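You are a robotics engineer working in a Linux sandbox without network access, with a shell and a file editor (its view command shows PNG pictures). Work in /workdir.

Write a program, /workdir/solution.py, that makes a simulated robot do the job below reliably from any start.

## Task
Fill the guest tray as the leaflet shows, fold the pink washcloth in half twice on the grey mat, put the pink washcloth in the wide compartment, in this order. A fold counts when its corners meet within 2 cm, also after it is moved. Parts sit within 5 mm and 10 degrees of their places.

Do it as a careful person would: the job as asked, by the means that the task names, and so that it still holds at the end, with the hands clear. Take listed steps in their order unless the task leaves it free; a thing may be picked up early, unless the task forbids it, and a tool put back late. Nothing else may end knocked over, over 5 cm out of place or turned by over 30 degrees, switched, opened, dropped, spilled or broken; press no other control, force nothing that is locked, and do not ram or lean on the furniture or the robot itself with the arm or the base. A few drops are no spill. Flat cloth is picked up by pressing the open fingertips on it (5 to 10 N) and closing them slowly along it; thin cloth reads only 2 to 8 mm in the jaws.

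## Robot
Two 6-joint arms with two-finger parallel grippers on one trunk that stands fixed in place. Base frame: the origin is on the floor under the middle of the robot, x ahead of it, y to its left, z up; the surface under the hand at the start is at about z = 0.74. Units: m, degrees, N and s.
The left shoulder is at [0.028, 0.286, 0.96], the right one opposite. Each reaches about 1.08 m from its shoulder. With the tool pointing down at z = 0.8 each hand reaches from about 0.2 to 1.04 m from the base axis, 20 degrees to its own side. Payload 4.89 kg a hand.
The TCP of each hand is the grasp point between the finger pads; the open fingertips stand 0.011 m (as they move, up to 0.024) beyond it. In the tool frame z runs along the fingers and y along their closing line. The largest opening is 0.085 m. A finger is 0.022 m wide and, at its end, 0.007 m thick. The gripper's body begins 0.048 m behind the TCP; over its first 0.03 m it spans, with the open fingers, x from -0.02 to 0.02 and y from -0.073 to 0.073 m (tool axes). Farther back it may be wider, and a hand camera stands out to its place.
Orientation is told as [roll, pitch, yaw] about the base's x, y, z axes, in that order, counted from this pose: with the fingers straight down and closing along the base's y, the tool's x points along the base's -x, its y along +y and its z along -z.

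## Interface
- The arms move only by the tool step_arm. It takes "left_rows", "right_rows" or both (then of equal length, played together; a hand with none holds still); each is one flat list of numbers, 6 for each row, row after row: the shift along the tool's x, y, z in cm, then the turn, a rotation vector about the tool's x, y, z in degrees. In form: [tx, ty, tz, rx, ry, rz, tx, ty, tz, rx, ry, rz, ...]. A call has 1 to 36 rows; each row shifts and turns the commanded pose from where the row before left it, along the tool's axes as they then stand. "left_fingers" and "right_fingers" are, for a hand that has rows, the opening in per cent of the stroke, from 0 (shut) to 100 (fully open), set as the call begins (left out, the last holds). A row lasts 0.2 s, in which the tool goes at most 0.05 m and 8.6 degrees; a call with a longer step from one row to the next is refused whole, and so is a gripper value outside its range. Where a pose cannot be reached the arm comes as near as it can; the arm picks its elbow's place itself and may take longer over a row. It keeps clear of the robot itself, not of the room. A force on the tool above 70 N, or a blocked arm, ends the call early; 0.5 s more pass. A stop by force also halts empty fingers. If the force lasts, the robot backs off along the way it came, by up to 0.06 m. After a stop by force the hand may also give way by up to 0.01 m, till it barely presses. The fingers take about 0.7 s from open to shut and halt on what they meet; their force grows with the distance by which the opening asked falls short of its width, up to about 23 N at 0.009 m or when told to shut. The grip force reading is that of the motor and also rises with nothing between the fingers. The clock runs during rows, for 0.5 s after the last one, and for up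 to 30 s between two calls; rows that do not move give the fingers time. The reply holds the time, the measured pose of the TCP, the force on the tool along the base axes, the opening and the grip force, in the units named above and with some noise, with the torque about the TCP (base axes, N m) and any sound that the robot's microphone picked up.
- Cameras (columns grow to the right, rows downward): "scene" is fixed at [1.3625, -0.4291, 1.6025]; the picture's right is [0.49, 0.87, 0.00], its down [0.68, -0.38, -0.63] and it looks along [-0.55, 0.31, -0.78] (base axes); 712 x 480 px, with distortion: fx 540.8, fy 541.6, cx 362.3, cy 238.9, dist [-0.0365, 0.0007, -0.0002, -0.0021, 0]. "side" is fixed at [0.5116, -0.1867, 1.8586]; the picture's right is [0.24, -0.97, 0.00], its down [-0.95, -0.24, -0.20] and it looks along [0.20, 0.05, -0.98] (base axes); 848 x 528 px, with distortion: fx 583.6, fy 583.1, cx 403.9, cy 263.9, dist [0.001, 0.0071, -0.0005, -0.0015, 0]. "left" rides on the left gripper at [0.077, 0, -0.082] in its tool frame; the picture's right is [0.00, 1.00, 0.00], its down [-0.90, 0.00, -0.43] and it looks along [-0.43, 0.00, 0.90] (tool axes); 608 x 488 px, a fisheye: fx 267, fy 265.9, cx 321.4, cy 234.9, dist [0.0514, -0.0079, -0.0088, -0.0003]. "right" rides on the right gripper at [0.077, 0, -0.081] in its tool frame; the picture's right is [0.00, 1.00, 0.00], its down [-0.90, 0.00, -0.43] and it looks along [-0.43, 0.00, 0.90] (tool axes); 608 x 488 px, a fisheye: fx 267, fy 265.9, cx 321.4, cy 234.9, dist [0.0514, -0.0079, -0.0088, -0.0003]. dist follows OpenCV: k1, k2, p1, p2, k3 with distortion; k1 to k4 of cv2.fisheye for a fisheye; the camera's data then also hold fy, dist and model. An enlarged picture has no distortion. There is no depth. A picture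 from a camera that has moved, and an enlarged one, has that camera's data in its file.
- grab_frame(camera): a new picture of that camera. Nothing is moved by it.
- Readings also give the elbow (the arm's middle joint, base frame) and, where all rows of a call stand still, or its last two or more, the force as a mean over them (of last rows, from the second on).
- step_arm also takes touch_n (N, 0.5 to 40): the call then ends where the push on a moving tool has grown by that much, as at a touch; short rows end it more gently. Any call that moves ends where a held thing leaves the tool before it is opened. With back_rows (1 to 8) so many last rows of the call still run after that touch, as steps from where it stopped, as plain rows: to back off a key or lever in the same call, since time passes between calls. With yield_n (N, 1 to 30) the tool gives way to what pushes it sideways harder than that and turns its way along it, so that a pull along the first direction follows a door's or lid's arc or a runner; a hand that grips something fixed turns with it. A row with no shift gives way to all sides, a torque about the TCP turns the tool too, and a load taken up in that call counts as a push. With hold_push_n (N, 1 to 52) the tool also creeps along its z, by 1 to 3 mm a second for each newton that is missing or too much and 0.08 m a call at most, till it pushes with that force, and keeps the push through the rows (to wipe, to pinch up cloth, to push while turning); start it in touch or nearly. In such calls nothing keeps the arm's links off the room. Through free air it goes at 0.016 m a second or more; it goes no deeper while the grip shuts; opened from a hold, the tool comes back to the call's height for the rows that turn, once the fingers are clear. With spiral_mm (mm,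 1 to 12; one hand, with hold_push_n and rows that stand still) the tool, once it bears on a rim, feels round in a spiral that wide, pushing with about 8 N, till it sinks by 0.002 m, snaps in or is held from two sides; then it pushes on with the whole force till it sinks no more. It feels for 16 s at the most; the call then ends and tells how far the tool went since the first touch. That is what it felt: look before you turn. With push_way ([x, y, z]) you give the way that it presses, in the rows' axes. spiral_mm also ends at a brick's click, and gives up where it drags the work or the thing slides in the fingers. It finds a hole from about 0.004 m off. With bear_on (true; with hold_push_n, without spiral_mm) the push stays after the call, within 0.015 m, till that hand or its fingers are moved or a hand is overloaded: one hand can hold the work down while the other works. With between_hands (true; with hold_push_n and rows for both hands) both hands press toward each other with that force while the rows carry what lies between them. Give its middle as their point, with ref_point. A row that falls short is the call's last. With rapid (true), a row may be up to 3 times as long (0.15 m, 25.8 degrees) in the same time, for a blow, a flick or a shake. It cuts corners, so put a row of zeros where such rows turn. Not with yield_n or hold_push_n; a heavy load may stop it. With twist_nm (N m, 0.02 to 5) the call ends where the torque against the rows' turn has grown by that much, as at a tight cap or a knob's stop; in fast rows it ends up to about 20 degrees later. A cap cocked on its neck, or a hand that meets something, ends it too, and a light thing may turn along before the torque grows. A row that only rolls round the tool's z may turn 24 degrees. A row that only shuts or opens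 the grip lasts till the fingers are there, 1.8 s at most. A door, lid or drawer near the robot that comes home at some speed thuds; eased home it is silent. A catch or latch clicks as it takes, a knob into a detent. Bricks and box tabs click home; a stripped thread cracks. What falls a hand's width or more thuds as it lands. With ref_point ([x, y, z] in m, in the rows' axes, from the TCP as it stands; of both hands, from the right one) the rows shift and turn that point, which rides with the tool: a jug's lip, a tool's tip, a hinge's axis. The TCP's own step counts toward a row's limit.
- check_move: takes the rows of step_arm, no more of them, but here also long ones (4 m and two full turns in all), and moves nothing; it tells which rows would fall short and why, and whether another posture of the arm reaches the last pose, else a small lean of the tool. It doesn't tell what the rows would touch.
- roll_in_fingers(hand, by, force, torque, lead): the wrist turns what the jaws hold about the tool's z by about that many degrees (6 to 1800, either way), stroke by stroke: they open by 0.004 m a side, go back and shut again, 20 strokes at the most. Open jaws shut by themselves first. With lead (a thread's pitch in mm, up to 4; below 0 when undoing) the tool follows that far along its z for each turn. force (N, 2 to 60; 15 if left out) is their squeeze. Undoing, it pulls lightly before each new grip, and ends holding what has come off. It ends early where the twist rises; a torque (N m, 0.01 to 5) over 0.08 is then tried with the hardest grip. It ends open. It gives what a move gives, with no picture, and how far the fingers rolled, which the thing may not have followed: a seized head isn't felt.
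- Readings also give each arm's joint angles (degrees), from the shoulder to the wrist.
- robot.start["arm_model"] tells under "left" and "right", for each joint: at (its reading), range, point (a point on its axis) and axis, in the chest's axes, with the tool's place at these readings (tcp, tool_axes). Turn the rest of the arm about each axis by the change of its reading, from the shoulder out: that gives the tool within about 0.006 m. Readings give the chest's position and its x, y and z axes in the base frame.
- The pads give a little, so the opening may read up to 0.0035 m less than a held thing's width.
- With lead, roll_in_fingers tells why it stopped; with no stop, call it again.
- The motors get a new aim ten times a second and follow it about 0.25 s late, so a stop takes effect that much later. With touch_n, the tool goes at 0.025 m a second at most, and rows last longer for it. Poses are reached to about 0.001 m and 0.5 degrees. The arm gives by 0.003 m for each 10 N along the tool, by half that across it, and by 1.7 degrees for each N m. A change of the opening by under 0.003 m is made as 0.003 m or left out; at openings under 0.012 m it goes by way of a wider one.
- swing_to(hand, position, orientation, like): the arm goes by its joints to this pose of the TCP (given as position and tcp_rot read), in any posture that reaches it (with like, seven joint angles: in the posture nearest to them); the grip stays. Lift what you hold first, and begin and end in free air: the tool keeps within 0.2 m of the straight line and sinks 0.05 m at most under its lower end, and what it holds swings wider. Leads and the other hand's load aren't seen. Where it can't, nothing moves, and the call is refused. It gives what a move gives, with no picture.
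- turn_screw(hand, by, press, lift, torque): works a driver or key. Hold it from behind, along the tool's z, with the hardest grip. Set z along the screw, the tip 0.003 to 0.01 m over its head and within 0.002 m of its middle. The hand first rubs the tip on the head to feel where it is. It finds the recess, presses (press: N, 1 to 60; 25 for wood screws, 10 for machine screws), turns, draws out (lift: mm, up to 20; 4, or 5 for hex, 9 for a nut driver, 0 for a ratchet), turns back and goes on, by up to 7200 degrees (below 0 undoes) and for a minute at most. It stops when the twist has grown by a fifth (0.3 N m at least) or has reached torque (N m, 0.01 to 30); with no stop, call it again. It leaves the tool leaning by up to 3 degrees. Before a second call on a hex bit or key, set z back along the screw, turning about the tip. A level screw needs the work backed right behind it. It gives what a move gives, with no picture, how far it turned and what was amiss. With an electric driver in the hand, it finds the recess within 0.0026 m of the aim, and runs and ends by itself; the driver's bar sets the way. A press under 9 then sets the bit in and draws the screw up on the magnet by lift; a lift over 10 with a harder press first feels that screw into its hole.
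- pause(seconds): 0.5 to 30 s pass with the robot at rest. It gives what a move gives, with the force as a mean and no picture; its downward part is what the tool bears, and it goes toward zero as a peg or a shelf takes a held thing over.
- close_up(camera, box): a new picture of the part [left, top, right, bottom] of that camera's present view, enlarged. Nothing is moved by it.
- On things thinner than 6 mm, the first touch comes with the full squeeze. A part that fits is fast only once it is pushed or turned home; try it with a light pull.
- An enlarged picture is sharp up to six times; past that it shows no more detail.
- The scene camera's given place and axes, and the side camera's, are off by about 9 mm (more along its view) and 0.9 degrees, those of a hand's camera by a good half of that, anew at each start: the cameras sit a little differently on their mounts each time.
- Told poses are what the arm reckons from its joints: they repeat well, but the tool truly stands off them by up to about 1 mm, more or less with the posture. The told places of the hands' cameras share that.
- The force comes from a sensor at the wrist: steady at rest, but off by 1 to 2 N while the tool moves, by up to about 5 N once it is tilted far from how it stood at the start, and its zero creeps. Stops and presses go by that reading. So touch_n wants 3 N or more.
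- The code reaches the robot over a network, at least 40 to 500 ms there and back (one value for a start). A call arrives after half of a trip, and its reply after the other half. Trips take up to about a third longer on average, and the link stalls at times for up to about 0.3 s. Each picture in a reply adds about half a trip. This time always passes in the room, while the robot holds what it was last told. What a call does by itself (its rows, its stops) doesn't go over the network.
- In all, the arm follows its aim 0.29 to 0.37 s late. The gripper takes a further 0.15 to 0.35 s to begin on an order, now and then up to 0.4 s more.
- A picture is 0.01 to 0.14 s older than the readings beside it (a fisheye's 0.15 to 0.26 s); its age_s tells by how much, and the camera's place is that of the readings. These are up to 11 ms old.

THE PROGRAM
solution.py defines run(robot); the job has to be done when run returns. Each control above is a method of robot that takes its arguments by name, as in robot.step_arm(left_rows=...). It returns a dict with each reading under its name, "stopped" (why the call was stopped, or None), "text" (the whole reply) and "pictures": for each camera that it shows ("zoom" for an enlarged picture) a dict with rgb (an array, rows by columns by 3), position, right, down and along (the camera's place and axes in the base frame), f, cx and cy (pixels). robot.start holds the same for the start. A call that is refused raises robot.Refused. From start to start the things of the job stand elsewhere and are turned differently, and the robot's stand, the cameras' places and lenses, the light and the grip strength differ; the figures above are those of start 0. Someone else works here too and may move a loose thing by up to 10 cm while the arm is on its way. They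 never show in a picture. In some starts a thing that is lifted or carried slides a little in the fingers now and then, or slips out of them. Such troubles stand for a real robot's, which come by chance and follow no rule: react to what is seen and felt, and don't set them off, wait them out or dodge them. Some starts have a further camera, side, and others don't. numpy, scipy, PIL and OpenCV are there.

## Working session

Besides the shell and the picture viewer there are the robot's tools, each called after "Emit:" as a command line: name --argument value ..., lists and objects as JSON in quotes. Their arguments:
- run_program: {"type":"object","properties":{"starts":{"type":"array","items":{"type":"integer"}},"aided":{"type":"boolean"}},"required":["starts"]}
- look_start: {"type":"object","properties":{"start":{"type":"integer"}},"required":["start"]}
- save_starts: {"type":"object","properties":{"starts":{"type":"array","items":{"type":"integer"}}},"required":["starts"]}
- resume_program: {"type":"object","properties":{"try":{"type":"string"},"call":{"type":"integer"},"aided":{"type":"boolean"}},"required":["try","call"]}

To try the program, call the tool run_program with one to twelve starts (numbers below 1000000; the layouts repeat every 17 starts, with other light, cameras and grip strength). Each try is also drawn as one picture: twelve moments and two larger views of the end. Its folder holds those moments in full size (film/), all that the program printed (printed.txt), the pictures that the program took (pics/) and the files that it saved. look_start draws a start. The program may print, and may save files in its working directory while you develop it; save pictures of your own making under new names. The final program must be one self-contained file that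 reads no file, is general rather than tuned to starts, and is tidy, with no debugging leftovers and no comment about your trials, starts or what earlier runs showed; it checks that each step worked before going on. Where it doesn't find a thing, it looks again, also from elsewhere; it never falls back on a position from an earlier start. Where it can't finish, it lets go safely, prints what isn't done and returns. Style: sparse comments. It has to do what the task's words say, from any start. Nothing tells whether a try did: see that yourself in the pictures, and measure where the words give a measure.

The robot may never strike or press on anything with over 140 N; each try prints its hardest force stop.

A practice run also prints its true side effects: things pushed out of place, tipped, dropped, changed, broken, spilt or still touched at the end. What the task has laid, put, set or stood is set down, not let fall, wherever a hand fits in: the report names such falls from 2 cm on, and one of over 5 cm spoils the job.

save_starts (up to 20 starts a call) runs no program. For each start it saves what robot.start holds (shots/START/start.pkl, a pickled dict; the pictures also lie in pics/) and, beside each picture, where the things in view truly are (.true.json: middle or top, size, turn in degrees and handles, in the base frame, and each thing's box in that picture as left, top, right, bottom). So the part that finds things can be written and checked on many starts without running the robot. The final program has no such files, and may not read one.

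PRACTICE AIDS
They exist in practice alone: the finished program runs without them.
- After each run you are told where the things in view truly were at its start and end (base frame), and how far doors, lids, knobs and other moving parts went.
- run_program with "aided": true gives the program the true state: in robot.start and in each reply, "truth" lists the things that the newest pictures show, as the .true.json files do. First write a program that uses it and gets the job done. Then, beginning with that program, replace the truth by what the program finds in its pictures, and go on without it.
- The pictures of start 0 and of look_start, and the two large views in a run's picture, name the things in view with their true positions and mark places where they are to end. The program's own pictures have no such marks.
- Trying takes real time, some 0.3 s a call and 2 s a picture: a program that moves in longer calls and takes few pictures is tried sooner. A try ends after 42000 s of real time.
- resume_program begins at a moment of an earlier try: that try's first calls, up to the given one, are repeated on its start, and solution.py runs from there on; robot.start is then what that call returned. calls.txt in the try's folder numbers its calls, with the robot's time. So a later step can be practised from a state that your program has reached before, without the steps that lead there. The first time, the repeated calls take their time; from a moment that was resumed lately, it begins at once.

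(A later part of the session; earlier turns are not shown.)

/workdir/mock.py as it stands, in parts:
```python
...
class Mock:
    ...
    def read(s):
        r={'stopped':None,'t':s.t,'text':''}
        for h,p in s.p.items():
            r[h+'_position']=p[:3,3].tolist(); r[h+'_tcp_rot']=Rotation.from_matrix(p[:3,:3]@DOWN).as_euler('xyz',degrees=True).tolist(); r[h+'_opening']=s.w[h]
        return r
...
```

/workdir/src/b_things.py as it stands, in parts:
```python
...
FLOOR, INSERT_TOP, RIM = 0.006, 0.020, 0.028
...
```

Emit:
run_program --starts '[52,53,54,55,56,57,58,59,61,63,64,66]' --aided true

```text
start 52: the program ran to its end; ended at 615 s after 311 calls; force stops 0; side effects: none; picture: runs/027_start52/film.png
truly, at the start (base frame, m): guest tray middle [0.908, -0.192, 0.754], turned -92.0 degrees; travel shampoo bottle middle [0.661, 0.272, 0.781], turned -86.0 degrees; travel conditioner bottle middle [0.644, 0.076, 0.781], turned 113.0 degrees; travel lotion bottle middle [0.686, 0.171, 0.781], turned -52.0 degrees; nail brush middle [0.707, -0.242, 0.754], turned -16.0 degrees; lip balm middle [0.663, 0.226, 0.768], turned -136.0 degrees; rinsing cup middle [0.658, -0.021, 0.778], turned 76.0 degrees; soap dish middle [0.722, -0.116, 0.751], turned -113.0 degrees; guest soap middle [0.727, -0.327, 0.751], turned 83.0 degrees; cup lid middle [0.776, -0.47, 0.753], turned -48.0 degrees; pink washcloth middle [0.891, 0.183, 0.746], its own corners [[0.756, 0.316, 0.746], [0.756, 0.057, 0.746], [1.019, 0.054, 0.746], [1.018, 0.314, 0.746]], 100% lying open; grey mat top [0.885, 0.195, 0.743], turned -90.0 degrees; wide compartment top [0.911, -0.116, 0.746], turned -92.0 degrees
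truly, at the end (base frame, m): guest tray middle [0.909, -0.19, 0.754], turned -92.0 degrees; travel shampoo bottle middle [0.977, -0.247, 0.787], turned -132.0 degrees; travel conditioner bottle middle [0.975, -0.294, 0.787], turned 36.0 degrees; travel lotion bottle middle [0.974, -0.342, 0.787], turned -83.0 degrees; nail brush middle [0.925, -0.27, 0.76], turned -92.0 degrees; lip balm middle [0.922, -0.342, 0.774], turned 162.0 degrees; rinsing cup middle [0.855, -0.251, 0.784], turned 59.0 degrees; soap dish middle [0.853, -0.326, 0.757], turned 88.0 degrees; guest soap middle [0.851, -0.326, 0.769], turned 88.0 degrees; cup lid middle [0.856, -0.252, 0.828], turned -5.0 degrees; pink washcloth middle [0.901, -0.117, 0.759], its own corners [[0.829, -0.175, 0.752], [0.836, -0.167, 0.749], [0.87, -0.194, 0.749], [0.828, -0.171, 0.759]], 29% lying open; grey mat top [0.885, 0.195, 0.743], turned -90.0 degrees; wide compartment top [0.912, -0.114, 0.746], turned -92.0 degrees; leaflet middle [1.146, -0.136, 0.873], turned -90.0 degrees
survey 18 34.3 [] mat err [0.2 1. ]
[42] t95 dish at -0.312 err 66.5 -12.7 -5.5 yaw 6.0 lean 0.0/0 z 0.74
soap dish: the soap dish is not between the fingers
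[45] t100 dish review 0.074 err -0.0  1.1 -0.3 yaw 0.1 lean 0.0/0 z 0.74
[62] t142 dish spiral -0.001 
real 2609 s, calls 311

start 53: the program ran to its end; ended at 715 s after 333 calls; force stops 0; side effects: none; picture: runs/027_start53/film.png
truly, at the start (base frame, m): guest tray middle [0.912, -0.295, 0.754], turned -91.0 degrees; travel shampoo bottle middle [0.699, 0.065, 0.781], turned 146.0 degrees; travel conditioner bottle middle [0.733, -0.054, 0.781], turned -156.0 degrees; travel lotion bottle middle [0.725, 0.156, 0.781], turned -86.0 degrees; nail brush middle [0.744, -0.363, 0.754], turned 8.0 degrees; lip balm middle [0.713, 0.219, 0.768], turned 100.0 degrees; rinsing cup middle [0.743, -0.118, 0.778], turned -89.0 degrees; soap dish middle [0.708, -0.212, 0.751], turned -17.0 degrees; guest soap middle [0.733, -0.295, 0.751], turned -93.0 degrees; cup lid middle [0.743, -0.487, 0.753], turned 163.0 degrees; pink washcloth middle [0.943, 0.105, 0.746], its own corners [[0.803, 0.234, 0.746], [0.811, -0.025, 0.746], [1.074, -0.02, 0.746], [1.065, 0.24, 0.746]], 100% lying open; grey mat top [0.935, 0.095, 0.743], turned -90.0 degrees; wide compartment top [0.913, -0.219, 0.746], turned -91.0 degrees
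truly, at the end (base frame, m): guest tray middle [0.912, -0.295, 0.754], turned -91.0 degrees; travel shampoo bottle middle [0.98, -0.35, 0.787], turned 99.0 degrees; travel conditioner bottle middle [0.98, -0.398, 0.787], turned 142.0 degrees; travel lotion bottle middle [0.979, -0.447, 0.787], turned -133.0 degrees; nail brush middle [0.928, -0.374, 0.76], turned 89.0 degrees; lip balm middle [0.927, -0.446, 0.774], turned 39.0 degrees; rinsing cup middle [0.859, -0.357, 0.784], turned -136.0 degrees; soap dish middle [0.856, -0.433, 0.757], turned -91.0 degrees; guest soap middle [0.856, -0.431, 0.769], turned -91.0 degrees; cup lid middle [0.858, -0.357, 0.828], turned 176.0 degrees; pink washcloth middle [0.938, -0.229, 0.759], its own corners [[0.839, -0.268, 0.751], [0.902, -0.299, 0.754], [0.913, -0.303, 0.749], [0.849, -0.266, 0.755]], 32% lying open; grey mat top [0.935, 0.095, 0.743], turned -90.0 degrees; wide compartment top [0.913, -0.219, 0.746], turned -91.0 degrees; leaflet middle [1.219, -0.253, 0.873], turned -94.0 degrees
survey 18 36.9 [] mat err [-0.4  0.4]
   [28] stopped: stopped in row 8 (right hand): the held thing left the tool; the commanded pose is now the measured one
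nail brush: stopped in row 8 (right hand): the held thing left the tool; the commanded pose is now the measured one
   [65] stopped: stopped in row 8 (right hand): the held thing left the tool; the commanded pose is now the measured one
soap dish: stopped in row 8 (right hand): the held thing left the tool; the commanded pose is now the measured one
[90] t213 soap spiral 0.012 
[97] t227 soap spiral 0.013 
[104] t242 soap spiral 0.013 
[111] t256 soap spiral 0.015 
[135] t301 soap spiral 0.013 
[142] t317 soap spiral 0.001 
TROUBLE the washcloth does not lie as it should
real 2340 s, calls 333

start 54: the program ran to its end; ended at 787 s after 327 calls; force stops 0; side effects: none; picture: runs/027_start54/film.png
truly, at the start (base frame, m): guest tray middle [0.887, -0.214, 0.754], turned -85.0 degrees; travel shampoo bottle middle [0.684, 0.388, 0.781], turned -66.0 degrees; travel conditioner bottle middle [0.645, 0.064, 0.781], turned 146.0 degrees; travel lotion bottle middle [0.67, 0.205, 0.781], turned 159.0 degrees; nail brush middle [0.677, -0.27, 0.754], turned -8.0 degrees; lip balm middle [0.736, -0.003, 0.768], turned -51.0 degrees; rinsing cup middle [0.655, -0.021, 0.778], turned 2.0 degrees; soap dish middle [0.704, -0.108, 0.751], turned 167.0 degrees; guest soap middle [0.671, -0.199, 0.751], turned -67.0 degrees; cup lid middle [0.682, -0.395, 0.753], turned 88.0 degrees; pink washcloth middle [0.887, 0.194, 0.746], its own corners [[0.746, 0.323, 0.746], [0.756, 0.063, 0.746], [1.019, 0.069, 0.746], [1.009, 0.329, 0.746]], 100% lying open; grey mat top [0.885, 0.195, 0.743], turned -90.0 degrees; wide compartment top [0.88, -0.139, 0.746], turned -85.0 degrees
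truly, at the end (base frame, m): guest tray middle [0.887, -0.215, 0.754], turned -85.0 degrees; travel shampoo bottle middle [0.961, -0.262, 0.787], turned -167.0 degrees; travel conditioner bottle middle [0.964, -0.31, 0.787], turned 106.0 degrees; travel lotion bottle middle [0.97, -0.358, 0.787], turned 119.0 degrees; nail brush middle [0.912, -0.293, 0.76], turned -85.0 degrees; lip balm middle [0.917, -0.364, 0.774], turned -76.0 degrees; rinsing cup middle [0.84, -0.282, 0.784], turned -23.0 degrees; soap dish middle [0.848, -0.357, 0.757], turned -85.0 degrees; guest soap middle [0.846, -0.357, 0.769], turned -85.0 degrees; cup lid middle [0.841, -0.282, 0.828], turned 107.0 degrees; pink washcloth middle [0.904, -0.137, 0.758], its own corners [[0.805, -0.198, 0.749], [0.893, -0.208, 0.755], [0.899, -0.213, 0.749], [0.817, -0.193, 0.755]], 34% lying open; grey mat top [0.885, 0.195, 0.743], turned -90.0 degrees; wide compartment top [0.88, -0.14, 0.746], turned -85.0 degrees; leaflet middle [1.17, -0.11, 0.873], turned -90.0 degrees
survey 18 43.2 [] mat err [ 1.1 -0.1]
[148] t347 condi examined 1.349 err  0.2  0.4  0.1 lean 0.2/0 z 0.74
TROUBLE the washcloth does not lie as it should
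real 3085 s, calls 327

start 55: the program ran to its end; ended at 585 s after 285 calls; force stops 0; side effects: none; picture: runs/027_start55/film.png
truly, at the start (base frame, m): guest tray middle [0.892, -0.193, 0.754], turned -84.0 degrees; travel shampoo bottle middle [0.683, 0.064, 0.781], turned 1.0 degrees; travel conditioner bottle middle [0.68, 0.149, 0.781], turned 140.0 degrees; travel lotion bottle middle [0.668, 0.269, 0.781], turned -164.0 degrees; nail brush middle [0.699, -0.29, 0.754], turned -118.0 degrees; lip balm middle [0.637, 0.079, 0.768], turned -68.0 degrees; rinsing cup middle [0.659, -0.028, 0.778], turned -34.0 degrees; soap dish middle [0.672, -0.115, 0.751], turned -90.0 degrees; guest soap middle [0.668, -0.187, 0.751], turned 108.0 degrees; cup lid middle [0.723, -0.455, 0.753], turned 52.0 degrees; pink washcloth middle [0.887, 0.194, 0.746], its own corners [[0.746, 0.323, 0.746], [0.756, 0.063, 0.746], [1.019, 0.069, 0.746], [1.009, 0.329, 0.746]], 100% lying open; grey mat top [0.885, 0.195, 0.743], turned -90.0 degrees; wide compartment top [0.885, -0.117, 0.746], turned -84.0 degrees
truly, at the end (base frame, m): guest tray middle [0.893, -0.193, 0.754], turned -84.0 degrees; travel shampoo bottle middle [0.968, -0.239, 0.787], turned -39.0 degrees; travel conditioner bottle middle [0.972, -0.286, 0.787], turned 56.0 degrees; travel lotion bottle middle [0.977, -0.335, 0.787], turned 157.0 degrees; nail brush middle [0.919, -0.269, 0.76], turned -84.0 degrees; lip balm middle [0.925, -0.342, 0.774], turned -92.0 degrees; rinsing cup middle [0.847, -0.26, 0.784], turned -44.0 degrees; soap dish middle [0.854, -0.336, 0.757], turned -85.0 degrees; guest soap middle [0.854, -0.336, 0.769], turned 96.0 degrees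; cup lid middle [0.847, -0.261, 0.828], turned 73.0 degrees; pink washcloth middle [0.908, -0.121, 0.759], its own corners [[0.816, -0.179, 0.749], [0.88, -0.193, 0.755], [0.889, -0.193, 0.749], [0.828, -0.177, 0.755]], 32% lying open; grey mat top [0.885, 0.195, 0.743], turned -90.0 degrees; wide compartment top [0.885, -0.118, 0.746], turned -84.0 degrees; leaflet middle [1.163, -0.118, 0.873], turned -85.0 degrees
survey 18 36.1 [] mat err [0.2 0.6]
[165] t324 condi examined 1.217 err  0.6  0.8 -0.1 lean 0.4/0 z 0.74
[187] t375 shamp examined 1.209 err -0.5  0.1 -1.4 lean 0.1/0 z 0.74
TROUBLE the washcloth does not lie as it should
real 2034 s, calls 285

start 56: the program ran to its end; ended at 25 s after 12 calls; force stops 0; side effects: none; picture: runs/027_start56/film.png
truly, at the start (base frame, m): guest tray middle [0.899, -0.142, 0.754], turned -95.0 degrees; travel shampoo bottle middle [0.62, 0.081, 0.781], turned 170.0 degrees; travel conditioner bottle middle [0.685, 0.252, 0.781], turned -160.0 degrees; travel lotion bottle middle [0.665, 0.334, 0.781], turned -143.0 degrees; nail brush middle [0.709, -0.239, 0.754], turned 166.0 degrees; lip balm middle [0.691, 0.161, 0.768], turned -87.0 degrees; rinsing cup middle [0.72, 0.041, 0.778], turned 69.0 degrees; soap dish middle [0.675, -0.063, 0.751], turned -66.0 degrees; guest soap middle [0.698, -0.149, 0.751], turned -107.0 degrees; cup lid middle [0.646, -0.421, 0.753], turned -72.0 degrees; pink washcloth middle [0.896, 0.231, 0.746], its own corners [[0.754, 0.359, 0.746], [0.766, 0.099, 0.746], [1.028, 0.107, 0.746], [1.017, 0.367, 0.746]], 100% lying open; grey mat top [0.885, 0.245, 0.743], turned -90.0 degrees; wide compartment top [0.905, -0.067, 0.746], turned -95.0 degrees
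truly, at the end (base frame, m): guest tray middle [0.899, -0.142, 0.754], turned -95.0 degrees; travel shampoo bottle middle [0.62, 0.081, 0.781], turned 170.0 degrees; travel conditioner bottle middle [0.685, 0.252, 0.781], turned -160.0 degrees; travel lotion bottle middle [0.665, 0.334, 0.781], turned -143.0 degrees; nail brush middle [0.709, -0.239, 0.754], turned 166.0 degrees; lip balm middle [0.691, 0.161, 0.768], turned -87.0 degrees; rinsing cup middle [0.72, 0.041, 0.778], turned 69.0 degrees; soap dish middle [0.675, -0.063, 0.751], turned -66.0 degrees; guest soap middle [0.698, -0.149, 0.751], turned -107.0 degrees; cup lid middle [0.646, -0.421, 0.753], turned -72.0 degrees; pink washcloth middle [0.896, 0.231, 0.746], its own corners [[0.754, 0.359, 0.746], [0.766, 0.099, 0.746], [1.028, 0.107, 0.746], [1.017, 0.367, 0.746]], 100% lying open; grey mat top [0.885, 0.245, 0.743], turned -90.0 degrees; wide compartment top [0.905, -0.067, 0.746], turned -95.0 degrees; leaflet middle [1.148, -0.13, 0.873], turned -89.0 degrees
TROUBLE the guest tray could not be measured
real 61 s, calls 12

start 57: the program ran to its end; ended at 590 s after 281 calls; force stops 0; side effects: none; picture: runs/027_start57/film.png
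truly, at the start (base frame, m): guest tray middle [0.903, -0.168, 0.754], turned -89.0 degrees; travel shampoo bottle middle [0.635, 0.109, 0.781], turned 11.0 degrees; travel conditioner bottle middle [0.649, 0.305, 0.781], turned 51.0 degrees; travel lotion bottle middle [0.628, 0.188, 0.781], turned 84.0 degrees; nail brush middle [0.734, -0.388, 0.754], turned 104.0 degrees; lip balm middle [0.699, 0.299, 0.768], turned 80.0 degrees; rinsing cup middle [0.616, -0.003, 0.778], turned -45.0 degrees; soap dish middle [0.73, -0.058, 0.751], turned -68.0 degrees; guest soap middle [0.651, -0.206, 0.751], turned -17.0 degrees; cup lid middle [0.742, -0.25, 0.753], turned 84.0 degrees; pink washcloth middle [0.887, 0.194, 0.746], its own corners [[0.746, 0.323, 0.746], [0.756, 0.063, 0.746], [1.019, 0.069, 0.746], [1.009, 0.329, 0.746]], 100% lying open; grey mat top [0.885, 0.195, 0.743], turned -90.0 degrees; wide compartment top [0.902, -0.092, 0.746], turned -89.0 degrees
truly, at the end (base frame, m): guest tray middle [0.904, -0.172, 0.754], turned -89.0 degrees; travel shampoo bottle middle [0.975, -0.224, 0.787], turned -49.0 degrees; travel conditioner bottle middle [0.975, -0.272, 0.787], turned -37.0 degrees; travel lotion bottle middle [0.976, -0.32, 0.787], turned 55.0 degrees; nail brush middle [0.923, -0.251, 0.76], turned 90.0 degrees; lip balm middle [0.924, -0.322, 0.774], turned 51.0 degrees; rinsing cup middle [0.853, -0.235, 0.784], turned -60.0 degrees; soap dish middle [0.853, -0.311, 0.757], turned -90.0 degrees; guest soap middle [0.854, -0.31, 0.769], turned -89.0 degrees; cup lid middle [0.853, -0.236, 0.828], turned 84.0 degrees; pink washcloth middle [0.914, -0.097, 0.76], its own corners [[0.842, -0.138, 0.752], [0.878, -0.145, 0.749],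 [0.918, -0.194, 0.749], [0.846, -0.146, 0.779]], 31% lying open; grey mat top [0.885, 0.195, 0.743], turned -90.0 degrees; wide compartment top [0.903, -0.096, 0.746], turned -89.0 degrees; leaflet middle [1.146, -0.162, 0.873], turned -93.0 degrees
survey 18 36.2 [] mat err [1.2 0.4]
[52] t133 dish spiral -0.000 
[68] t159 tray moved 0.759 err  0.5  0.1  0.1 yaw -0.5 lean 0.0/0 z 0.74
TROUBLE the washcloth does not lie as it should
real 2254 s, calls 281

start 58: the program ran to its end; ended at 533 s after 279 calls; force stops 0; side effects: none; picture: runs/027_start58/film.png
truly, at the start (base frame, m): guest tray middle [0.878, -0.219, 0.754], turned -85.0 degrees; travel shampoo bottle middle [0.671, 0.211, 0.781], turned -57.0 degrees; travel conditioner bottle middle [0.668, 0.354, 0.781], turned 1.0 degrees; travel lotion bottle middle [0.666, 0.053, 0.781], turned -99.0 degrees; nail brush middle [0.724, -0.286, 0.754], turned -94.0 degrees; lip balm middle [0.686, 0.269, 0.768], turned 94.0 degrees; rinsing cup middle [0.688, -0.022, 0.778], turned -83.0 degrees; soap dish middle [0.673, -0.101, 0.751], turned -97.0 degrees; guest soap middle [0.656, -0.187, 0.751], turned -106.0 degrees; cup lid middle [0.687, -0.434, 0.753], turned -22.0 degrees; pink washcloth middle [0.884, 0.183, 0.746], its own corners [[0.742, 0.311, 0.746], [0.754, 0.051, 0.746], [1.016, 0.059, 0.746], [1.005, 0.319, 0.746]], 100% lying open; grey mat top [0.885, 0.195, 0.743], turned -90.0 degrees; wide compartment top [0.872, -0.144, 0.746], turned -85.0 degrees
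truly, at the end (base frame, m): guest tray middle [0.878, -0.22, 0.754], turned -85.0 degrees; travel shampoo bottle middle [0.952, -0.267, 0.787], turned -127.0 degrees; travel conditioner bottle middle [0.957, -0.314, 0.787], turned -99.0 degrees; travel lotion bottle middle [0.962, -0.363, 0.787], turned -138.0 degrees; nail brush middle [0.904, -0.297, 0.76], turned -85.0 degrees; lip balm middle [0.91, -0.368, 0.774], turned 38.0 degrees; rinsing cup middle [0.832, -0.287, 0.784], turned -109.0 degrees; soap dish middle [0.839, -0.362, 0.757], turned -85.0 degrees; guest soap middle [0.839, -0.362, 0.769], turned -85.0 degrees; cup lid middle [0.832, -0.288, 0.828], turned -2.0 degrees; pink washcloth middle [0.895, -0.15, 0.758], its own corners [[0.798, -0.208, 0.749], [0.874, -0.222, 0.755], [0.88, -0.22, 0.749], [0.812, -0.206, 0.755]], 32% lying open; grey mat top [0.885, 0.195, 0.743], turned -90.0 degrees; wide compartment top [0.872, -0.144, 0.746], turned -85.0 degrees; leaflet middle [1.142, -0.114, 0.873], turned -91.0 degrees
survey 18 34.5 [] mat err [-0.1  0.9]
TROUBLE the washcloth does not lie as it should
real 1854 s, calls 279

start 59: the program ran to its end; ended at 391 s after 202 calls; force stops 0; side effects: gt shampoo on the floor; gt conditioner on the floor; picture: runs/027_start59/film.png
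truly, at the start (base frame, m): guest tray middle [0.918, -0.223, 0.754], turned -92.0 degrees; travel shampoo bottle middle [0.621, 0.12, 0.781], turned 113.0 degrees; travel conditioner bottle middle [0.627, 0.25, 0.781], turned -33.0 degrees; travel lotion bottle middle [0.68, 0.143, 0.781], turned 32.0 degrees; nail brush middle [0.683, -0.293, 0.754], turned -7.0 degrees; lip balm middle [0.787, 0.379, 0.768], turned 23.0 degrees; rinsing cup middle [0.655, 0.028, 0.778], turned -124.0 degrees; soap dish middle [0.71, -0.08, 0.751], turned -65.0 degrees; guest soap middle [0.678, -0.185, 0.751], turned -71.0 degrees; cup lid middle [0.742, -0.428, 0.753], turned -1.0 degrees; pink washcloth middle [0.884, 0.182, 0.746], its own corners [[0.745, 0.312, 0.746], [0.751, 0.053, 0.746], [1.014, 0.056, 0.746], [1.007, 0.316, 0.746]], 100% lying open; grey mat top [0.885, 0.195, 0.743], turned -90.0 degrees; wide compartment top [0.92, -0.147, 0.746], turned -92.0 degrees
truly, at the end (base frame, m): guest tray middle [0.918, -0.223, 0.754], turned -92.0 degrees; travel shampoo bottle middle [0.289, -0.054, 0.015], turned 109.0 degrees; travel conditioner bottle middle [0.298, 0.292, 0.015], turned 58.0 degrees; travel lotion bottle middle [0.983, -0.374, 0.787], turned 1.0 degrees; nail brush middle [0.933, -0.302, 0.76], turned -92.0 degrees; lip balm middle [0.931, -0.374, 0.774], turned -85.0 degrees; rinsing cup middle [0.864, -0.283, 0.784], turned -157.0 degrees; soap dish middle [0.861, -0.36, 0.757], turned -92.0 degrees; guest soap middle [0.861, -0.359, 0.769], turned -92.0 degrees; cup lid middle [0.864, -0.284, 0.828], turned 11.0 degrees; pink washcloth middle [0.884, 0.182, 0.746], its own corners [[0.745, 0.312, 0.746], [0.751, 0.053, 0.746], [1.014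, 0.056, 0.746], [1.007, 0.316, 0.746]], 100% lying open; grey mat top [0.885, 0.195, 0.743], turned -90.0 degrees; wide compartment top [0.92, -0.147, 0.746], turned -92.0 degrees; leaflet middle [1.15, -0.106, 0.873], turned -89.0 degrees
survey 18 34.9 [] mat err [-0.3  0.3]
   [171] stopped: stopped in row 12 (right hand): the held thing left the tool; the commanded pose is now the measured one
conditioner bottle: stopped in row 12 (right hand): the held thing left the tool; the commanded pose is now the measured one
[180] t347 condi seated -0.467 err 685.9 -618.3 770.2 lean 1.7/90 z -0.004
[182] t352 condi seated -0.340 err 684.5 -617.5 776.5 lean 5.7/90 z -0.004
[190] t366 condi seated -0.434 err 684.6 -619.3 773.0 lean 1.2/90 z -0.004
[192] t371 condi seated -0.360 err 684.6 -617.8 775.7 lean 5.5/90 z -0.004
[200] t386 condi seated -0.418 err 685.1 -618.2 771.6 lean 0.3/90 z -0.004
[202] t390 condi seated -0.475 err 685.1 -618.0 773.0 lean 1.4/90 z -0.004
TROUBLE the conditioner bottle was not found
real 925 s, calls 202

start 61: the program ran to its end; ended at 630 s after 298 calls; force stops 0; side effects: none; picture: runs/027_start61/film.png
truly, at the start (base frame, m): guest tray middle [0.843, -0.342, 0.754], turned 88.0 degrees; travel shampoo bottle middle [0.65, 0.13, 0.781], turned 52.0 degrees; travel conditioner bottle middle [0.863, -0.012, 0.781], turned -127.0 degrees; travel lotion bottle middle [0.81, -0.08, 0.781], turned 118.0 degrees; nail brush middle [0.689, -0.009, 0.754], turned 6.0 degrees; lip balm middle [0.678, 0.304, 0.768], turned -77.0 degrees; rinsing cup middle [0.939, -0.09, 0.778], turned 139.0 degrees; soap dish middle [0.675, -0.087, 0.751], turned 15.0 degrees; guest soap middle [0.678, -0.205, 0.751], turned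 -70.0 degrees; cup lid middle [0.673, -0.333, 0.753], turned -33.0 degrees; pink washcloth middle [0.894, 0.201, 0.746], its own corners [[0.749, 0.325, 0.746], [0.767, 0.066, 0.746], [1.029, 0.081, 0.746], [1.011, 0.34, 0.746]], 100% lying open; grey mat top [0.885, 0.195, 0.743], turned -90.0 degrees; wide compartment top [0.841, -0.418, 0.746], turned 88.0 degrees
truly, at the end (base frame, m): guest tray middle [0.843, -0.342, 0.754], turned 88.0 degrees; travel shampoo bottle middle [0.775, -0.288, 0.787], turned 66.0 degrees; travel conditioner bottle middle [0.776, -0.239, 0.787], turned -84.0 degrees; travel lotion bottle middle [0.778, -0.192, 0.787], turned 117.0 degrees; nail brush middle [0.829, -0.264, 0.76], turned -92.0 degrees; lip balm middle [0.83, -0.19, 0.774], turned -109.0 degrees; rinsing cup middle [0.897, -0.282, 0.784], turned 123.0 degrees; soap dish middle [0.9, -0.207, 0.757], turned 88.0 degrees; guest soap middle [0.898, -0.206, 0.769], turned -92.0 degrees; cup lid middle [0.898, -0.282, 0.828], turned -34.0 degrees; pink washcloth middle [0.847, -0.426, 0.76], its own corners [[0.772, -0.466, 0.749], [0.791, -0.46, 0.749], [0.832, -0.516, 0.754], [0.777, -0.468, 0.78]], 31% lying open; grey mat top [0.885, 0.195, 0.743], turned -90.0 degrees; wide compartment top [0.841, -0.418, 0.746], turned 88.0 degrees; leaflet middle [1.11, -0.213, 0.873], turned -90.0 degrees
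survey 18 37.7 [] mat err [1.1 0.2]
real 2855 s, calls 298

start 63: the program ran to its end; ended at 1636 s after 559 calls; force stops 0; side effects: none; picture: runs/027_start63/film.png
truly, at the start (base frame, m): guest tray middle [0.904, -0.24, 0.754], turned 87.0 degrees; travel shampoo bottle middle [0.729, 0.015, 0.781], turned 75.0 degrees; travel conditioner bottle middle [0.713, 0.155, 0.781], turned -139.0 degrees; travel lotion bottle middle [0.691, 0.259, 0.781], turned 101.0 degrees; nail brush middle [0.739, -0.349, 0.754], turned -94.0 degrees; lip balm middle [0.747, 0.061, 0.768], turned 113.0 degrees; rinsing cup middle [0.713, -0.072, 0.778], turned -101.0 degrees; soap dish middle [0.712, -0.166, 0.751], turned -95.0 degrees; guest soap middle [0.709, -0.245, 0.751], turned -101.0 degrees; cup lid middle [0.821, -0.528, 0.753], turned -152.0 degrees; pink washcloth middle [0.937, 0.144, 0.746], its own corners [[0.796, 0.273, 0.746], [0.806, 0.013, 0.746], [1.069, 0.019, 0.746], [1.059, 0.279, 0.746]], 100% lying open; grey mat top [0.935, 0.145, 0.743], turned -90.0 degrees; wide compartment top [0.9, -0.315, 0.746], turned 87.0 degrees
truly, at the end (base frame, m): guest tray middle [0.895, -0.239, 0.754], turned 88.0 degrees; travel shampoo bottle middle [0.729, 0.015, 0.781], turned 75.0 degrees; travel conditioner bottle middle [0.713, 0.155, 0.781], turned -139.0 degrees; travel lotion bottle middle [0.691, 0.259, 0.781], turned 101.0 degrees; nail brush middle [0.88, -0.159, 0.76], turned -92.0 degrees; lip balm middle [0.747, 0.061, 0.768], turned 113.0 degrees; rinsing cup middle [0.713, -0.072, 0.778], turned -101.0 degrees; soap dish middle [0.936, -0.102, 0.766], turned -93.0 degrees; guest soap middle [0.705, -0.189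, 0.751], turned -93.0 degrees; cup lid middle [0.821, -0.528, 0.753], turned -152.0 degrees; pink washcloth middle [0.937, 0.144, 0.746], its own corners [[0.796, 0.273, 0.746], [0.806, 0.013, 0.746], [1.069, 0.019, 0.746], [1.059, 0.279, 0.746]], 100% lying open; grey mat top [0.935, 0.145, 0.743], turned -90.0 degrees; wide compartment top [0.892, -0.315, 0.746], turned 88.0 degrees
survey 18 35.4 [] mat err [-0.8 -0.9]
[52] t131 dish spiral 0.005 
[61] t144 soap at -0.260 err -41.1 -56.6  0.7 yaw 9.7 lean 0.0/0 z 0.74
guest soap: the guest soap is not between the fingers
[64] t148 soap review 0.072 err  0.1 -0.2 -0.1 yaw 0.1 lean 0.0/0 z 0.74
[80] t187 soap spiral 0.013 
[84] t192 tray moved 0.669 err -1.6  0.5 -0.4 yaw 0.2 lean 0.0/0 z 0.74
[87] t214 soap spiral 0.013 
[94] t240 soap spiral 0.013 
[101] t266 soap spiral 0.013 
[125] t321 soap spiral 0.013 
[132] t348 soap spiral 0.012 
[139] t374 soap spiral 0.013 
[146] t400 soap spiral 0.012 
[170] t454 soap spiral 0.013 
[174] t460 tray moved 0.669 err -1.8  0.6  0.0 yaw -0.6 lean 0.0/0 z 0.74
[177] t480 soap spiral 0.013 
[184] t507 soap spiral 0.013 
[191] t534 soap spiral 0.012 
[215] t590 soap spiral 0.013 
[222] t617 soap spiral 0.013 
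[229] t644 soap spiral 0.013 
[236] t671 soap spiral 0.013 
[260] t726 soap spiral 0.012 
[264] t732 tray moved 0.610 err -2.3  0.1 -1.3 yaw -0.9 lean 0.0/0 z 0.74
[267] t753 soap spiral 0.013 
[274] t780 soap spiral 0.013 
[281] t806 soap spiral 0.013 
[305] t862 soap spiral 0.012 
[312] t888 soap spiral 0.013 
[316] t894 tray moved 0.662 err -1.6  0.0 -0.6 yaw -0.4 lean 0.0/0 z 0.74
[319] t916 soap spiral 0.012 
[326] t942 soap spiral 0.013 
[350] t998 soap spiral 0.013 
[357] t1026 soap spiral 0.012 
[364] t1052 soap spiral 0.012 
[371] t1079 soap spiral 0.012 
[395] t1134 soap spiral 0.013 
[402] t1161 soap spiral 0.013 
[406] t1167 tray moved 0.637 err -0.7 -0.2 -0.3 yaw -0.1 lean 0.0/0 z 0.74
[409] t1188 soap spiral 0.012 
[416] t1215 soap spiral 0.012 
[440] t1270 soap spiral 0.012 
[447] t1296 soap spiral 0.012 
[454] t1323 soap spiral 0.012 
[461] t1349 soap spiral 0.012 
[485] t1404 soap spiral 0.012 
[492] t1430 soap spiral 0.012 
[499] t1457 soap spiral 0.012 
[503] t1463 tray moved 0.619 err -1.1  0.3 -0.4 yaw 0.1 lean 0.0/0 z 0.74
[506] t1484 soap spiral 0.012 
[530] t1540 soap spiral 0.012 
[537] t1567 soap spiral 0.012 
[544] t1594 soap spiral 0.013 
[551] t1620 soap spiral 0.012 
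TROUBLE the guest soap could not be put in its place
real 5003 s, calls 559

start 64: the program ran to its end; ended at 555 s after 240 calls; force stops 0; side effects: none; picture: runs/027_start64/film.png
truly, at the start (base frame, m): guest tray middle [0.879, -0.186, 0.754], turned 86.0 degrees; travel shampoo bottle middle [0.655, 0.028, 0.781], turned -21.0 degrees; travel conditioner bottle middle [0.677, 0.214, 0.781], turned 115.0 degrees; travel lotion bottle middle [0.685, 0.121, 0.781], turned -25.0 degrees; nail brush middle [0.688, -0.291, 0.754], turned -2.0 degrees; lip balm middle [0.601, 0.148, 0.768], turned -22.0 degrees; rinsing cup middle [0.686, 0.33, 0.778], turned 170.0 degrees; soap dish middle [0.692, -0.073, 0.751], turned 90.0 degrees; guest soap middle [0.657, -0.192, 0.751], turned -116.0 degrees; cup lid middle [0.701, -0.394, 0.753], turned 170.0 degrees; pink washcloth middle [0.887, 0.194, 0.746], its own corners [[0.746, 0.323, 0.746], [0.756, 0.063, 0.746], [1.019, 0.069, 0.746], [1.009, 0.329, 0.746]], 100% lying open; grey mat top [0.885, 0.195, 0.743], turned -90.0 degrees; wide compartment top [0.874, -0.262, 0.746], turned 86.0 degrees
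truly, at the end (base frame, m): guest tray middle [0.879, -0.186, 0.754], turned 86.0 degrees; travel shampoo bottle middle [0.813, -0.129, 0.787], turned 5.0 degrees; travel conditioner bottle middle [0.816, -0.081, 0.787], turned 141.0 degrees; travel lotion bottle middle [0.82, -0.033, 0.787], turned -44.0 degrees; nail brush middle [0.866, -0.106, 0.76], turned 86.0 degrees; lip balm middle [0.87, -0.035, 0.774], turned -42.0 degrees; rinsing cup middle [0.935, -0.127, 0.784], turned 137.0 degrees; soap dish middle [0.941, -0.051, 0.757], turned 86.0 degrees; guest soap middle [0.94, -0.051, 0.769], turned -94.0 degrees; cup lid middle [0.936, -0.127, 0.828], turned -164.0 degrees; pink washcloth middle [0.871, -0.268, 0.758], its own corners [[0.789, -0.316, 0.753], [0.793, -0.321, 0.749], [0.873, -0.361, 0.749], [0.803, -0.318, 0.763]], 33% lying open; grey mat top [0.885, 0.195, 0.743], turned -90.0 degrees; wide compartment top [0.874, -0.262, 0.746], turned 86.0 degrees; leaflet middle [1.159, -0.183, 0.873], turned -83.0 degrees
survey 18 42.8 [] mat err [ 1.1 -1.5]
TROUBLE the washcloth does not lie as it should
real 1726 s, calls 240

start 66: the program ran to its end; ended at 1452 s after 500 calls; force stops 0; side effects: none; picture: runs/027_start66/film.png
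truly, at the start (base frame, m): guest tray middle [0.92, -0.279, 0.754], turned 72.0 degrees; travel shampoo bottle middle [0.729, 0.423, 0.781], turned 114.0 degrees; travel conditioner bottle middle [0.676, 0.025, 0.781], turned -174.0 degrees; travel lotion bottle middle [0.695, 0.109, 0.781], turned -60.0 degrees; nail brush middle [0.673, -0.188, 0.754], turned 99.0 degrees; lip balm middle [0.743, 0.283, 0.768], turned -9.0 degrees; rinsing cup middle [0.668, -0.06, 0.778], turned 173.0 degrees; soap dish middle [0.869, 0.019, 0.751], turned -14.0 degrees; guest soap middle [0.742, 0.01, 0.751], turned 92.0 degrees; cup lid middle [0.708, -0.374, 0.753], turned 121.0 degrees; pink washcloth middle [0.947, 0.233, 0.746], its own corners [[0.804, 0.359, 0.746], [0.819, 0.1, 0.746], [1.081, 0.111, 0.746], [1.066, 0.371, 0.746]], 100% lying open; grey mat top [0.935, 0.245, 0.743], turned -90.0 degrees; wide compartment top [0.897, -0.352, 0.746], turned 72.0 degrees
truly, at the end (base frame, m): guest tray middle [0.916, -0.277, 0.754], turned 73.0 degrees; travel shampoo bottle middle [0.729, 0.423, 0.781], turned 114.0 degrees; travel conditioner bottle middle [0.676, 0.025, 0.781], turned -174.0 degrees; travel lotion bottle middle [0.695, 0.109, 0.781], turned -60.0 degrees; nail brush middle [0.921, -0.196, 0.76], turned 73.0 degrees; lip balm middle [0.743, 0.283, 0.768], turned -9.0 degrees; rinsing cup middle [0.669, -0.059, 0.778], turned 173.0 degrees; soap dish middle [0.989, -0.155, 0.766], turned -107.0 degrees; guest soap middle [0.766, -0.144, 0.751], turned 73.0 degrees; cup lid middle [0.708, -0.374, 0.753], turned 121.0 degrees; pink washcloth middle [0.947, 0.233, 0.746], its own corners [[0.804, 0.359, 0.746], [0.819, 0.1, 0.746], [1.081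, 0.111, 0.746], [1.066, 0.371, 0.746]], 100% lying open; grey mat top [0.935, 0.245, 0.743], turned -90.0 degrees; wide compartment top [0.894, -0.35, 0.746], turned 73.0 degrees; leaflet middle [1.196, -0.145, 0.873], turned -91.0 degrees
survey 18 36.2 [] mat err [-1.5  0.5]
[76] t184 soap spiral 0.012 
[83] t211 soap spiral 0.012 
[90] t238 soap spiral 0.013 
[97] t265 soap spiral 0.013 
[121] t320 soap spiral 0.012 
[128] t346 soap spiral 0.012 
[135] t373 soap spiral 0.012 
[142] t400 soap spiral 0.013 
[166] t455 soap spiral 0.013 
[173] t482 soap spiral 0.012 
[180] t509 soap spiral 0.012 
[187] t537 soap spiral 0.013 
[211] t592 soap spiral 0.012 
[218] t619 soap spiral 0.013 
[222] t625 tray moved 0.686 err -1.4  0.0 -1.0 yaw -0.7 lean 0.0/0 z 0.74
[225] t646 soap spiral 0.013 
[232] t673 soap spiral 0.012 
[256] t730 soap spiral 0.012 
[263] t757 soap spiral 0.012 
[270] t784 soap spiral 0.012 
[277] t811 soap spiral 0.013 
[291] t835 soap at 0.784 err  4.5 -1.8 -0.6 yaw -0.9 lean 0.0/0 z 0.74
[301] t868 soap spiral 0.012 
[308] t895 soap spiral 0.012 
[315] t922 soap spiral 0.011 
[322] t950 soap spiral 0.012 
   [340] stopped: stopped in row 5 (right hand): the held thing left the tool; the commanded pose is now the measured one
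guest soap: stopped in row 5 (right hand): the held thing left the tool; the commanded pose is now the measured one
[381] t1084 soap spiral 0.013 
[388] t1110 soap spiral 0.011 
[392] t1116 tray moved 0.627 err -0.9  0.6 -0.9 yaw -0.4 lean 0.0/0 z 0.74
[395] t1138 soap spiral 0.013 
[399] t1143 tray moved 0.640 err -1.0  0.6 -0.9 yaw -0.4 lean 0.0/0 z 0.74
[402] t1165 soap spiral 0.012 
[426] t1220 soap spiral 0.011 
[433] t1248 soap spiral 0.011 
[440] t1274 soap spiral 0.011 
[447] t1301 soap spiral 0.011 
[471] t1356 soap spiral 0.012 
[478] t1383 soap spiral 0.013 
[485] t1410 soap spiral 0.012 
[492] t1437 soap spiral 0.013 
TROUBLE the guest soap could not be put in its place
real 4115 s, calls 500
```

```bash
cd /workdir
cat > cl.py <<'E'
# cl.py prefix : cloth offsets (outward, lateral) of L2,L3,L4 against L1 at each stage
import sys,glob,re,numpy as np
for d in sorted(glob.glob('runs/'+sys.argv[1]+'*')):
    try: T=open(d+'/notes.txt').read().split('\n')
    except: continue
    out=[]; n=0; var=''
    for l in T:
        if l.startswith('VARIANT'): var=l[8:]
        m=re.match(r'\[\d+\] t\d+ (shut|down|away) ',l)
        if not m: continue
        c=np.array([[int(x) for x in g] for g in re.findall(r'[ ]\((-?\d+) (-?\d+) (-?\d+)\)',l)][:4])
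        w=re.findall(r'w([\d.]+)',l)
        if m[1]=='shut': sh='z%d w%s'%(c[2,2],w[0] if w else '')
        if m[1]=='down': dn='z%d'%c[2,2]
        if m[1]=='away':
            n+=1; r=c-c[2]; sp=np.linalg.norm(c[:,None,:2]-c[None,:,:2],axis=2).max()
            if n==1: out.append('f1 s%d/%d x%d/%d'%(-r[1,1],c[3,1]-c[0,1],r[1,0],c[0,0]-c[3,0]))
            else:
                o,la=(-r[:,1],r[:,0]) if n==2 else (-r[:,0],-r[:,1])
                out.append('%s[%s %s] o%d,%d,%d l%d,%d,%d =%d'%(var.replace('0.0','').replace(' ',''),sh if n>2 else '',dn if n>2 else '',o[1],o[0],o[3],la[1],la[0],la[3],sp))
    if out: print(d[5:],' | '.join(out[:int(sys.argv[2]) if len(sys.argv)>2 else 9]))
E
python3 cl.py 027 4; python3 cl.py 02[345]
```

```text
027_start52 f1 s5/10 x-8/6 | [ ] o6,6,2 l-5,-2,-9 =9 | (54,17)[z16 w12.9 z23] o6,2,0 l4,13,7 =13 | (54,45)[z14 w11.6 z41] o10,6,-2 l-6,1,-1 =13
027_start53 f1 s7/10 x-4/5 | [ ] o6,5,-7 l-3,-11,-17 =19 | (62,32)[z18 w13.2 z34] o10,8,-6 l-2,-11,-16 =21 | (54,32)[z9 w9.7 z9] o11,75,65 l-4,-34,-36 =82
027_start54 f1 s5/7 x-7/8 | [ ] o5,10,1 l-6,-4,-13 =13 | (54,17)[z17 w12.8 z25] o0,1,-9 l-1,1,-5 =11 | (54,45)[z15 w13.1 z42] o7,-6,-19 l-4,-3,-8 =26
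027_start55 f1 s6/8 x-1/4 | [ ] o5,4,-6 l2,-4,-9 =15 | (62,32)[z18 w13.7 z37] o10,8,-4 l-1,-7,-9 =16 | (54,32)[z9 w7.0 z9] o9,71,59 l-1,-21,-22 =74
027_start57 f1 s4/7 x-7/3 | [ ] o4,14,7 l-5,-6,-10 =15 | (54,32)[z6 w13.0 z29] o8,14,2 l-3,-5,-5 =14 | (62,45)[z16 w13.3 z45] o12,14,2 l-12,-17,-15 =22
027_start58 f1 s4/6 x-1/6 | [ ] o2,8,-6 l2,-2,-9 =15 | (62,32)[z6 w11.2 z13] o8,8,-6 l1,3,0 =14 | (54,32)[z9 w7.7 z9] o6,81,67 l2,-19,-20 =83
027_start61 f1 s4/7 x3/9 | [ ] o4,5,-7 l5,1,-8 =17 | (62,32)[z6 w12.8 z17] o5,2,-12 l3,3,-3 =18 | (54,32)[z8 w11.9 z9] o5,1,-8 l4,5,3 =13
027_start64 f1 s5/8 x-5/3 | [ ] o5,8,-1 l-2,-9,-13 =13 | (54,45)[z6 w11.5 z9] o82,87,73 l-35,-40,-38 =95
023_start36 f1 s9/12 x-7/7 | [ ] o9,8,5 l-5,-13,-23 =23 | [z19 w13.5 z14] o14,10,8 l-7,-11,-16 =17
023_start44 f1 s8/10 x2/7 | [ ] o8,10,5 l3,-4,-12 =15 | [z22 w13.3 z21] o9,7,4 l4,1,-4 =9
024_start37 f1 s5/9 x-3/6 | [ ] o5,9,2 l-2,5,-2 =10 | [z19 w10.8 z15] o10,10,5 l-2,7,5 =12
024_start38 f1 s4/5 x-3/2 | [ ] o2,-2,-16 l-1,-3,-6 =18 | [z19 w12.9 z22] o6,-2,-15 l0,-3,-5 =21
024_start39 f1 s2/7 x-9/4 | [ ] o2,2,-10 l-7,4,-2 =13 | [z6 w12.9 z9] o7,13,6 l9,19,19 =23
024_start50 f1 s2/15 x-60/6 | [ ] o6,-19,-32 l-56,2,1 =68 | [z6 w14.0 z9] o6,-19,-33 l-48,16,13 =72
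025_start51 f1 s6/9 x-3/6 | [ ] o6,6,-2 l-1,1,-4 =9 | [z6 w13.9 z8] o18,17,9 l8,14,8 =22
```

```bash
cd /workdir && for s in 52 53 54 55 57 58 59 61 63 64 66; do echo == $s; grep -E " dish (at|held|down|spiral|seated) | tray " runs/027_start$s/notes.txt | awk '/dish at/{p=1} p{print} /dish seated/{exit}' | tail -7 | cut -d' ' -f3- | cut -c1-75 | sed 's/ lean/ l/; s/ z 0.7.*//' | paste -sd'|' ; done
```

```text
== 52
dish held 1.121 err  0.9  0.1 -0.8 yaw -0.1 l 2.0/0 z 0.845|tray tray 0.724 err  0.0  0.9 -0.4 yaw 0.1 l 0.0/0|dish held 1.243 err  1.1  1.3 -0.1 yaw 0.3 l 0.8/3|tray tray 0.987 err -0.2  1.5 -0.0 yaw 0.1 l 0.0/0|dish down 0.011 |dish spiral -0.001 |dish seated 0.992 err -0.5 -1.4 -0.2 yaw -0.1 l 0.1/0
== 53
dish at 1.431 err -1.1  1.0 -1.1 yaw -0.5 l 0.0/0|dish held 1.356 err -0.9  0.2 -1.8 yaw 0.3 l 0.7/0 z 0.848|tray tray 0.854 err -1.0  0.3 -1.4 yaw -0.2 l 0.0/0|dish seated 1.161 err  0.4  2.3 -8.6 yaw -0.1 l 0.9/15
== 54
dish at 1.321 err  0.3  0.2 -0.6 yaw -0.7 l 0.0/0|dish held 1.281 err  0.1 -0.0 -0.1 yaw 0.3 l 1.0/1 z 0.847|tray tray 0.786 err  0.5 -0.5 -0.6 yaw -0.4 l 0.0/0|dish held 1.272 err  0.8  0.8 -0.2 yaw -0.3 l 0.8/1|tray tray 0.973 err  0.8 -0.2 -0.5 yaw -0.3 l 0.0/0|dish down -0.000 |dish seated 1.228 err  0.6  1.1 -2.2 yaw -0.2 l 0.9/0
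== 55
dish at 1.428 err -0.7  0.4 -1.1 yaw -0.3 l 0.0/0|dish held 1.400 err -0.6 -0.4 -1.2 yaw -0.5 l 0.4/0 z 0.847|tray tray 0.936 err -0.4 -0.0 -1.4 yaw -0.3 l 0.0/0|dish held 1.364 err -0.5  0.1 -1.2 yaw 0.0 l 0.1/0|tray tray 0.967 err -0.2  0.4 -1.3 yaw -0.4 l 0.0/0|dish down 0.000 |dish seated 1.465 err -0.9  0.2 -0.8 yaw 0.5 l 0.2/0
== 57
dish held 1.295 err -0.6  0.2 -0.2 yaw 0.2 l 0.3/0 z 0.846|tray tray 0.793 err  0.3 -0.6 -0.2 yaw -0.3 l 0.0/0|dish held 1.374 err  0.3  0.1  0.4 yaw -0.2 l 0.1/0|tray tray 0.973 err  0.6 -0.5 -0.0 yaw -0.3 l 0.0/0|dish down 0.014 |dish spiral -0.000 |dish seated 1.125 err -0.0  3.2 -0.4 yaw -0.0 l 0.0/0
== 58
dish at 1.283 err  0.3  0.8  0.1 yaw -0.0 l 0.0/0|dish held 1.242 err -0.0  0.4 -0.7 yaw -0.1 l 0.2/0 z 0.845|tray tray 0.755 err -0.3 -0.2  0.0 yaw 0.1 l 0.0/0|dish held 1.290 err  0.4  0.3  0.5 yaw -0.4 l 0.2/0|tray tray 0.969 err  0.0  0.4  0.2 yaw 0.1 l 0.0/0|dish down -0.000 |dish seated 1.236 err -0.9  0.9  0.3 yaw 0.2 l 0.5/0
== 59
dish at 1.330 err -1.3 -0.6  0.3 yaw -0.7 l 0.0/0|dish held 1.344 err -0.3 -0.8 -0.7 yaw -0.5 l 0.6/0 z 0.847|tray tray 0.877 err -0.5 -0.2 -0.0 yaw -0.3 l 0.0/0|dish held 1.365 err -0.4 -0.5 -0.1 yaw -0.5 l 0.2/0|tray tray 0.995 err  0.0 -0.6  0.2 yaw -0.3 l 0.0/0|dish down -0.000 |dish seated 1.432 err -0.4  0.3  0.6 yaw -0.2 l 0.4/0
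== 61
dish at 1.393 err -0.1  1.0 -0.5 yaw 0.4 l 0.0/0|dish held 1.296 err  0.6 -0.1 -0.5 yaw 0.7 l 0.3/0 z 0.847|tray tray 0.901 err  1.2 -0.0 -0.5 yaw 0.5 l 0.0/0|dish held 1.180 err  0.1  0.0 -1.0 yaw 0.1 l 0.7/0|tray tray 0.890 err  1.2 -0.0 -0.7 yaw 0.4 l 0.0/0|dish down 0.000 |dish seated 1.258 err  1.3  1.5 -1.6 yaw 0.6 l 0.5/0
== 63
dish held 1.146 err  0.7  0.6 -1.5 yaw -0.7 l 0.8/0 z 0.846|tray tray 0.861 err -1.3  0.3 -0.7 yaw -0.3 l 0.0/0|dish held 1.197 err  1.8  0.1 -2.2 yaw -1.1 l 0.6/1|tray tray 1.000 err -1.4  0.6 -0.4 yaw -0.4 l 0.0/0|dish down 0.011 |dish spiral 0.005 |dish seated 1.130 err  3.7  1.0 -6.2 yaw -1.8 l 4.3/11
== 64
dish at 1.367 err -0.4  0.2 -1.3 yaw 0.1 l 0.0/0|dish held 1.205 err  1.7 -0.3 -3.4 yaw 0.1 l 1.4/0 z 0.849|tray tray 0.950 err -0.2 -0.0 -1.7 yaw 0.3 l 0.0/0|dish held 1.256 err -0.1  0.5 -2.0 yaw 0.0 l 0.8/1|tray tray 1.000 err  0.1  0.1 -1.6 yaw 0.3 l 0.0/0|dish down 0.000 |dish seated 1.365 err  0.6  1.1 -1.6 yaw -0.6 l 0.4/0
== 66
dish at 1.313 err  0.2 -0.7 -0.3 yaw -0.8 l 0.0/0|dish held 1.145 err  1.2 -0.5 -2.5 yaw -1.4 l 0.8/0 z 0.845|tray tray 0.861 err -0.6  0.5 -0.7 yaw 0.0 l 0.0/0|dish held 1.284 err  1.9 -0.0 -2.1 yaw -1.2 l 0.7/1|tray tray 0.984 err -0.6  0.3 -0.9 yaw -0.1 l 0.0/0|dish down 0.006 |dish seated 1.186 err  1.9  0.0 -2.5 yaw -1.9 l 3.3/11
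```

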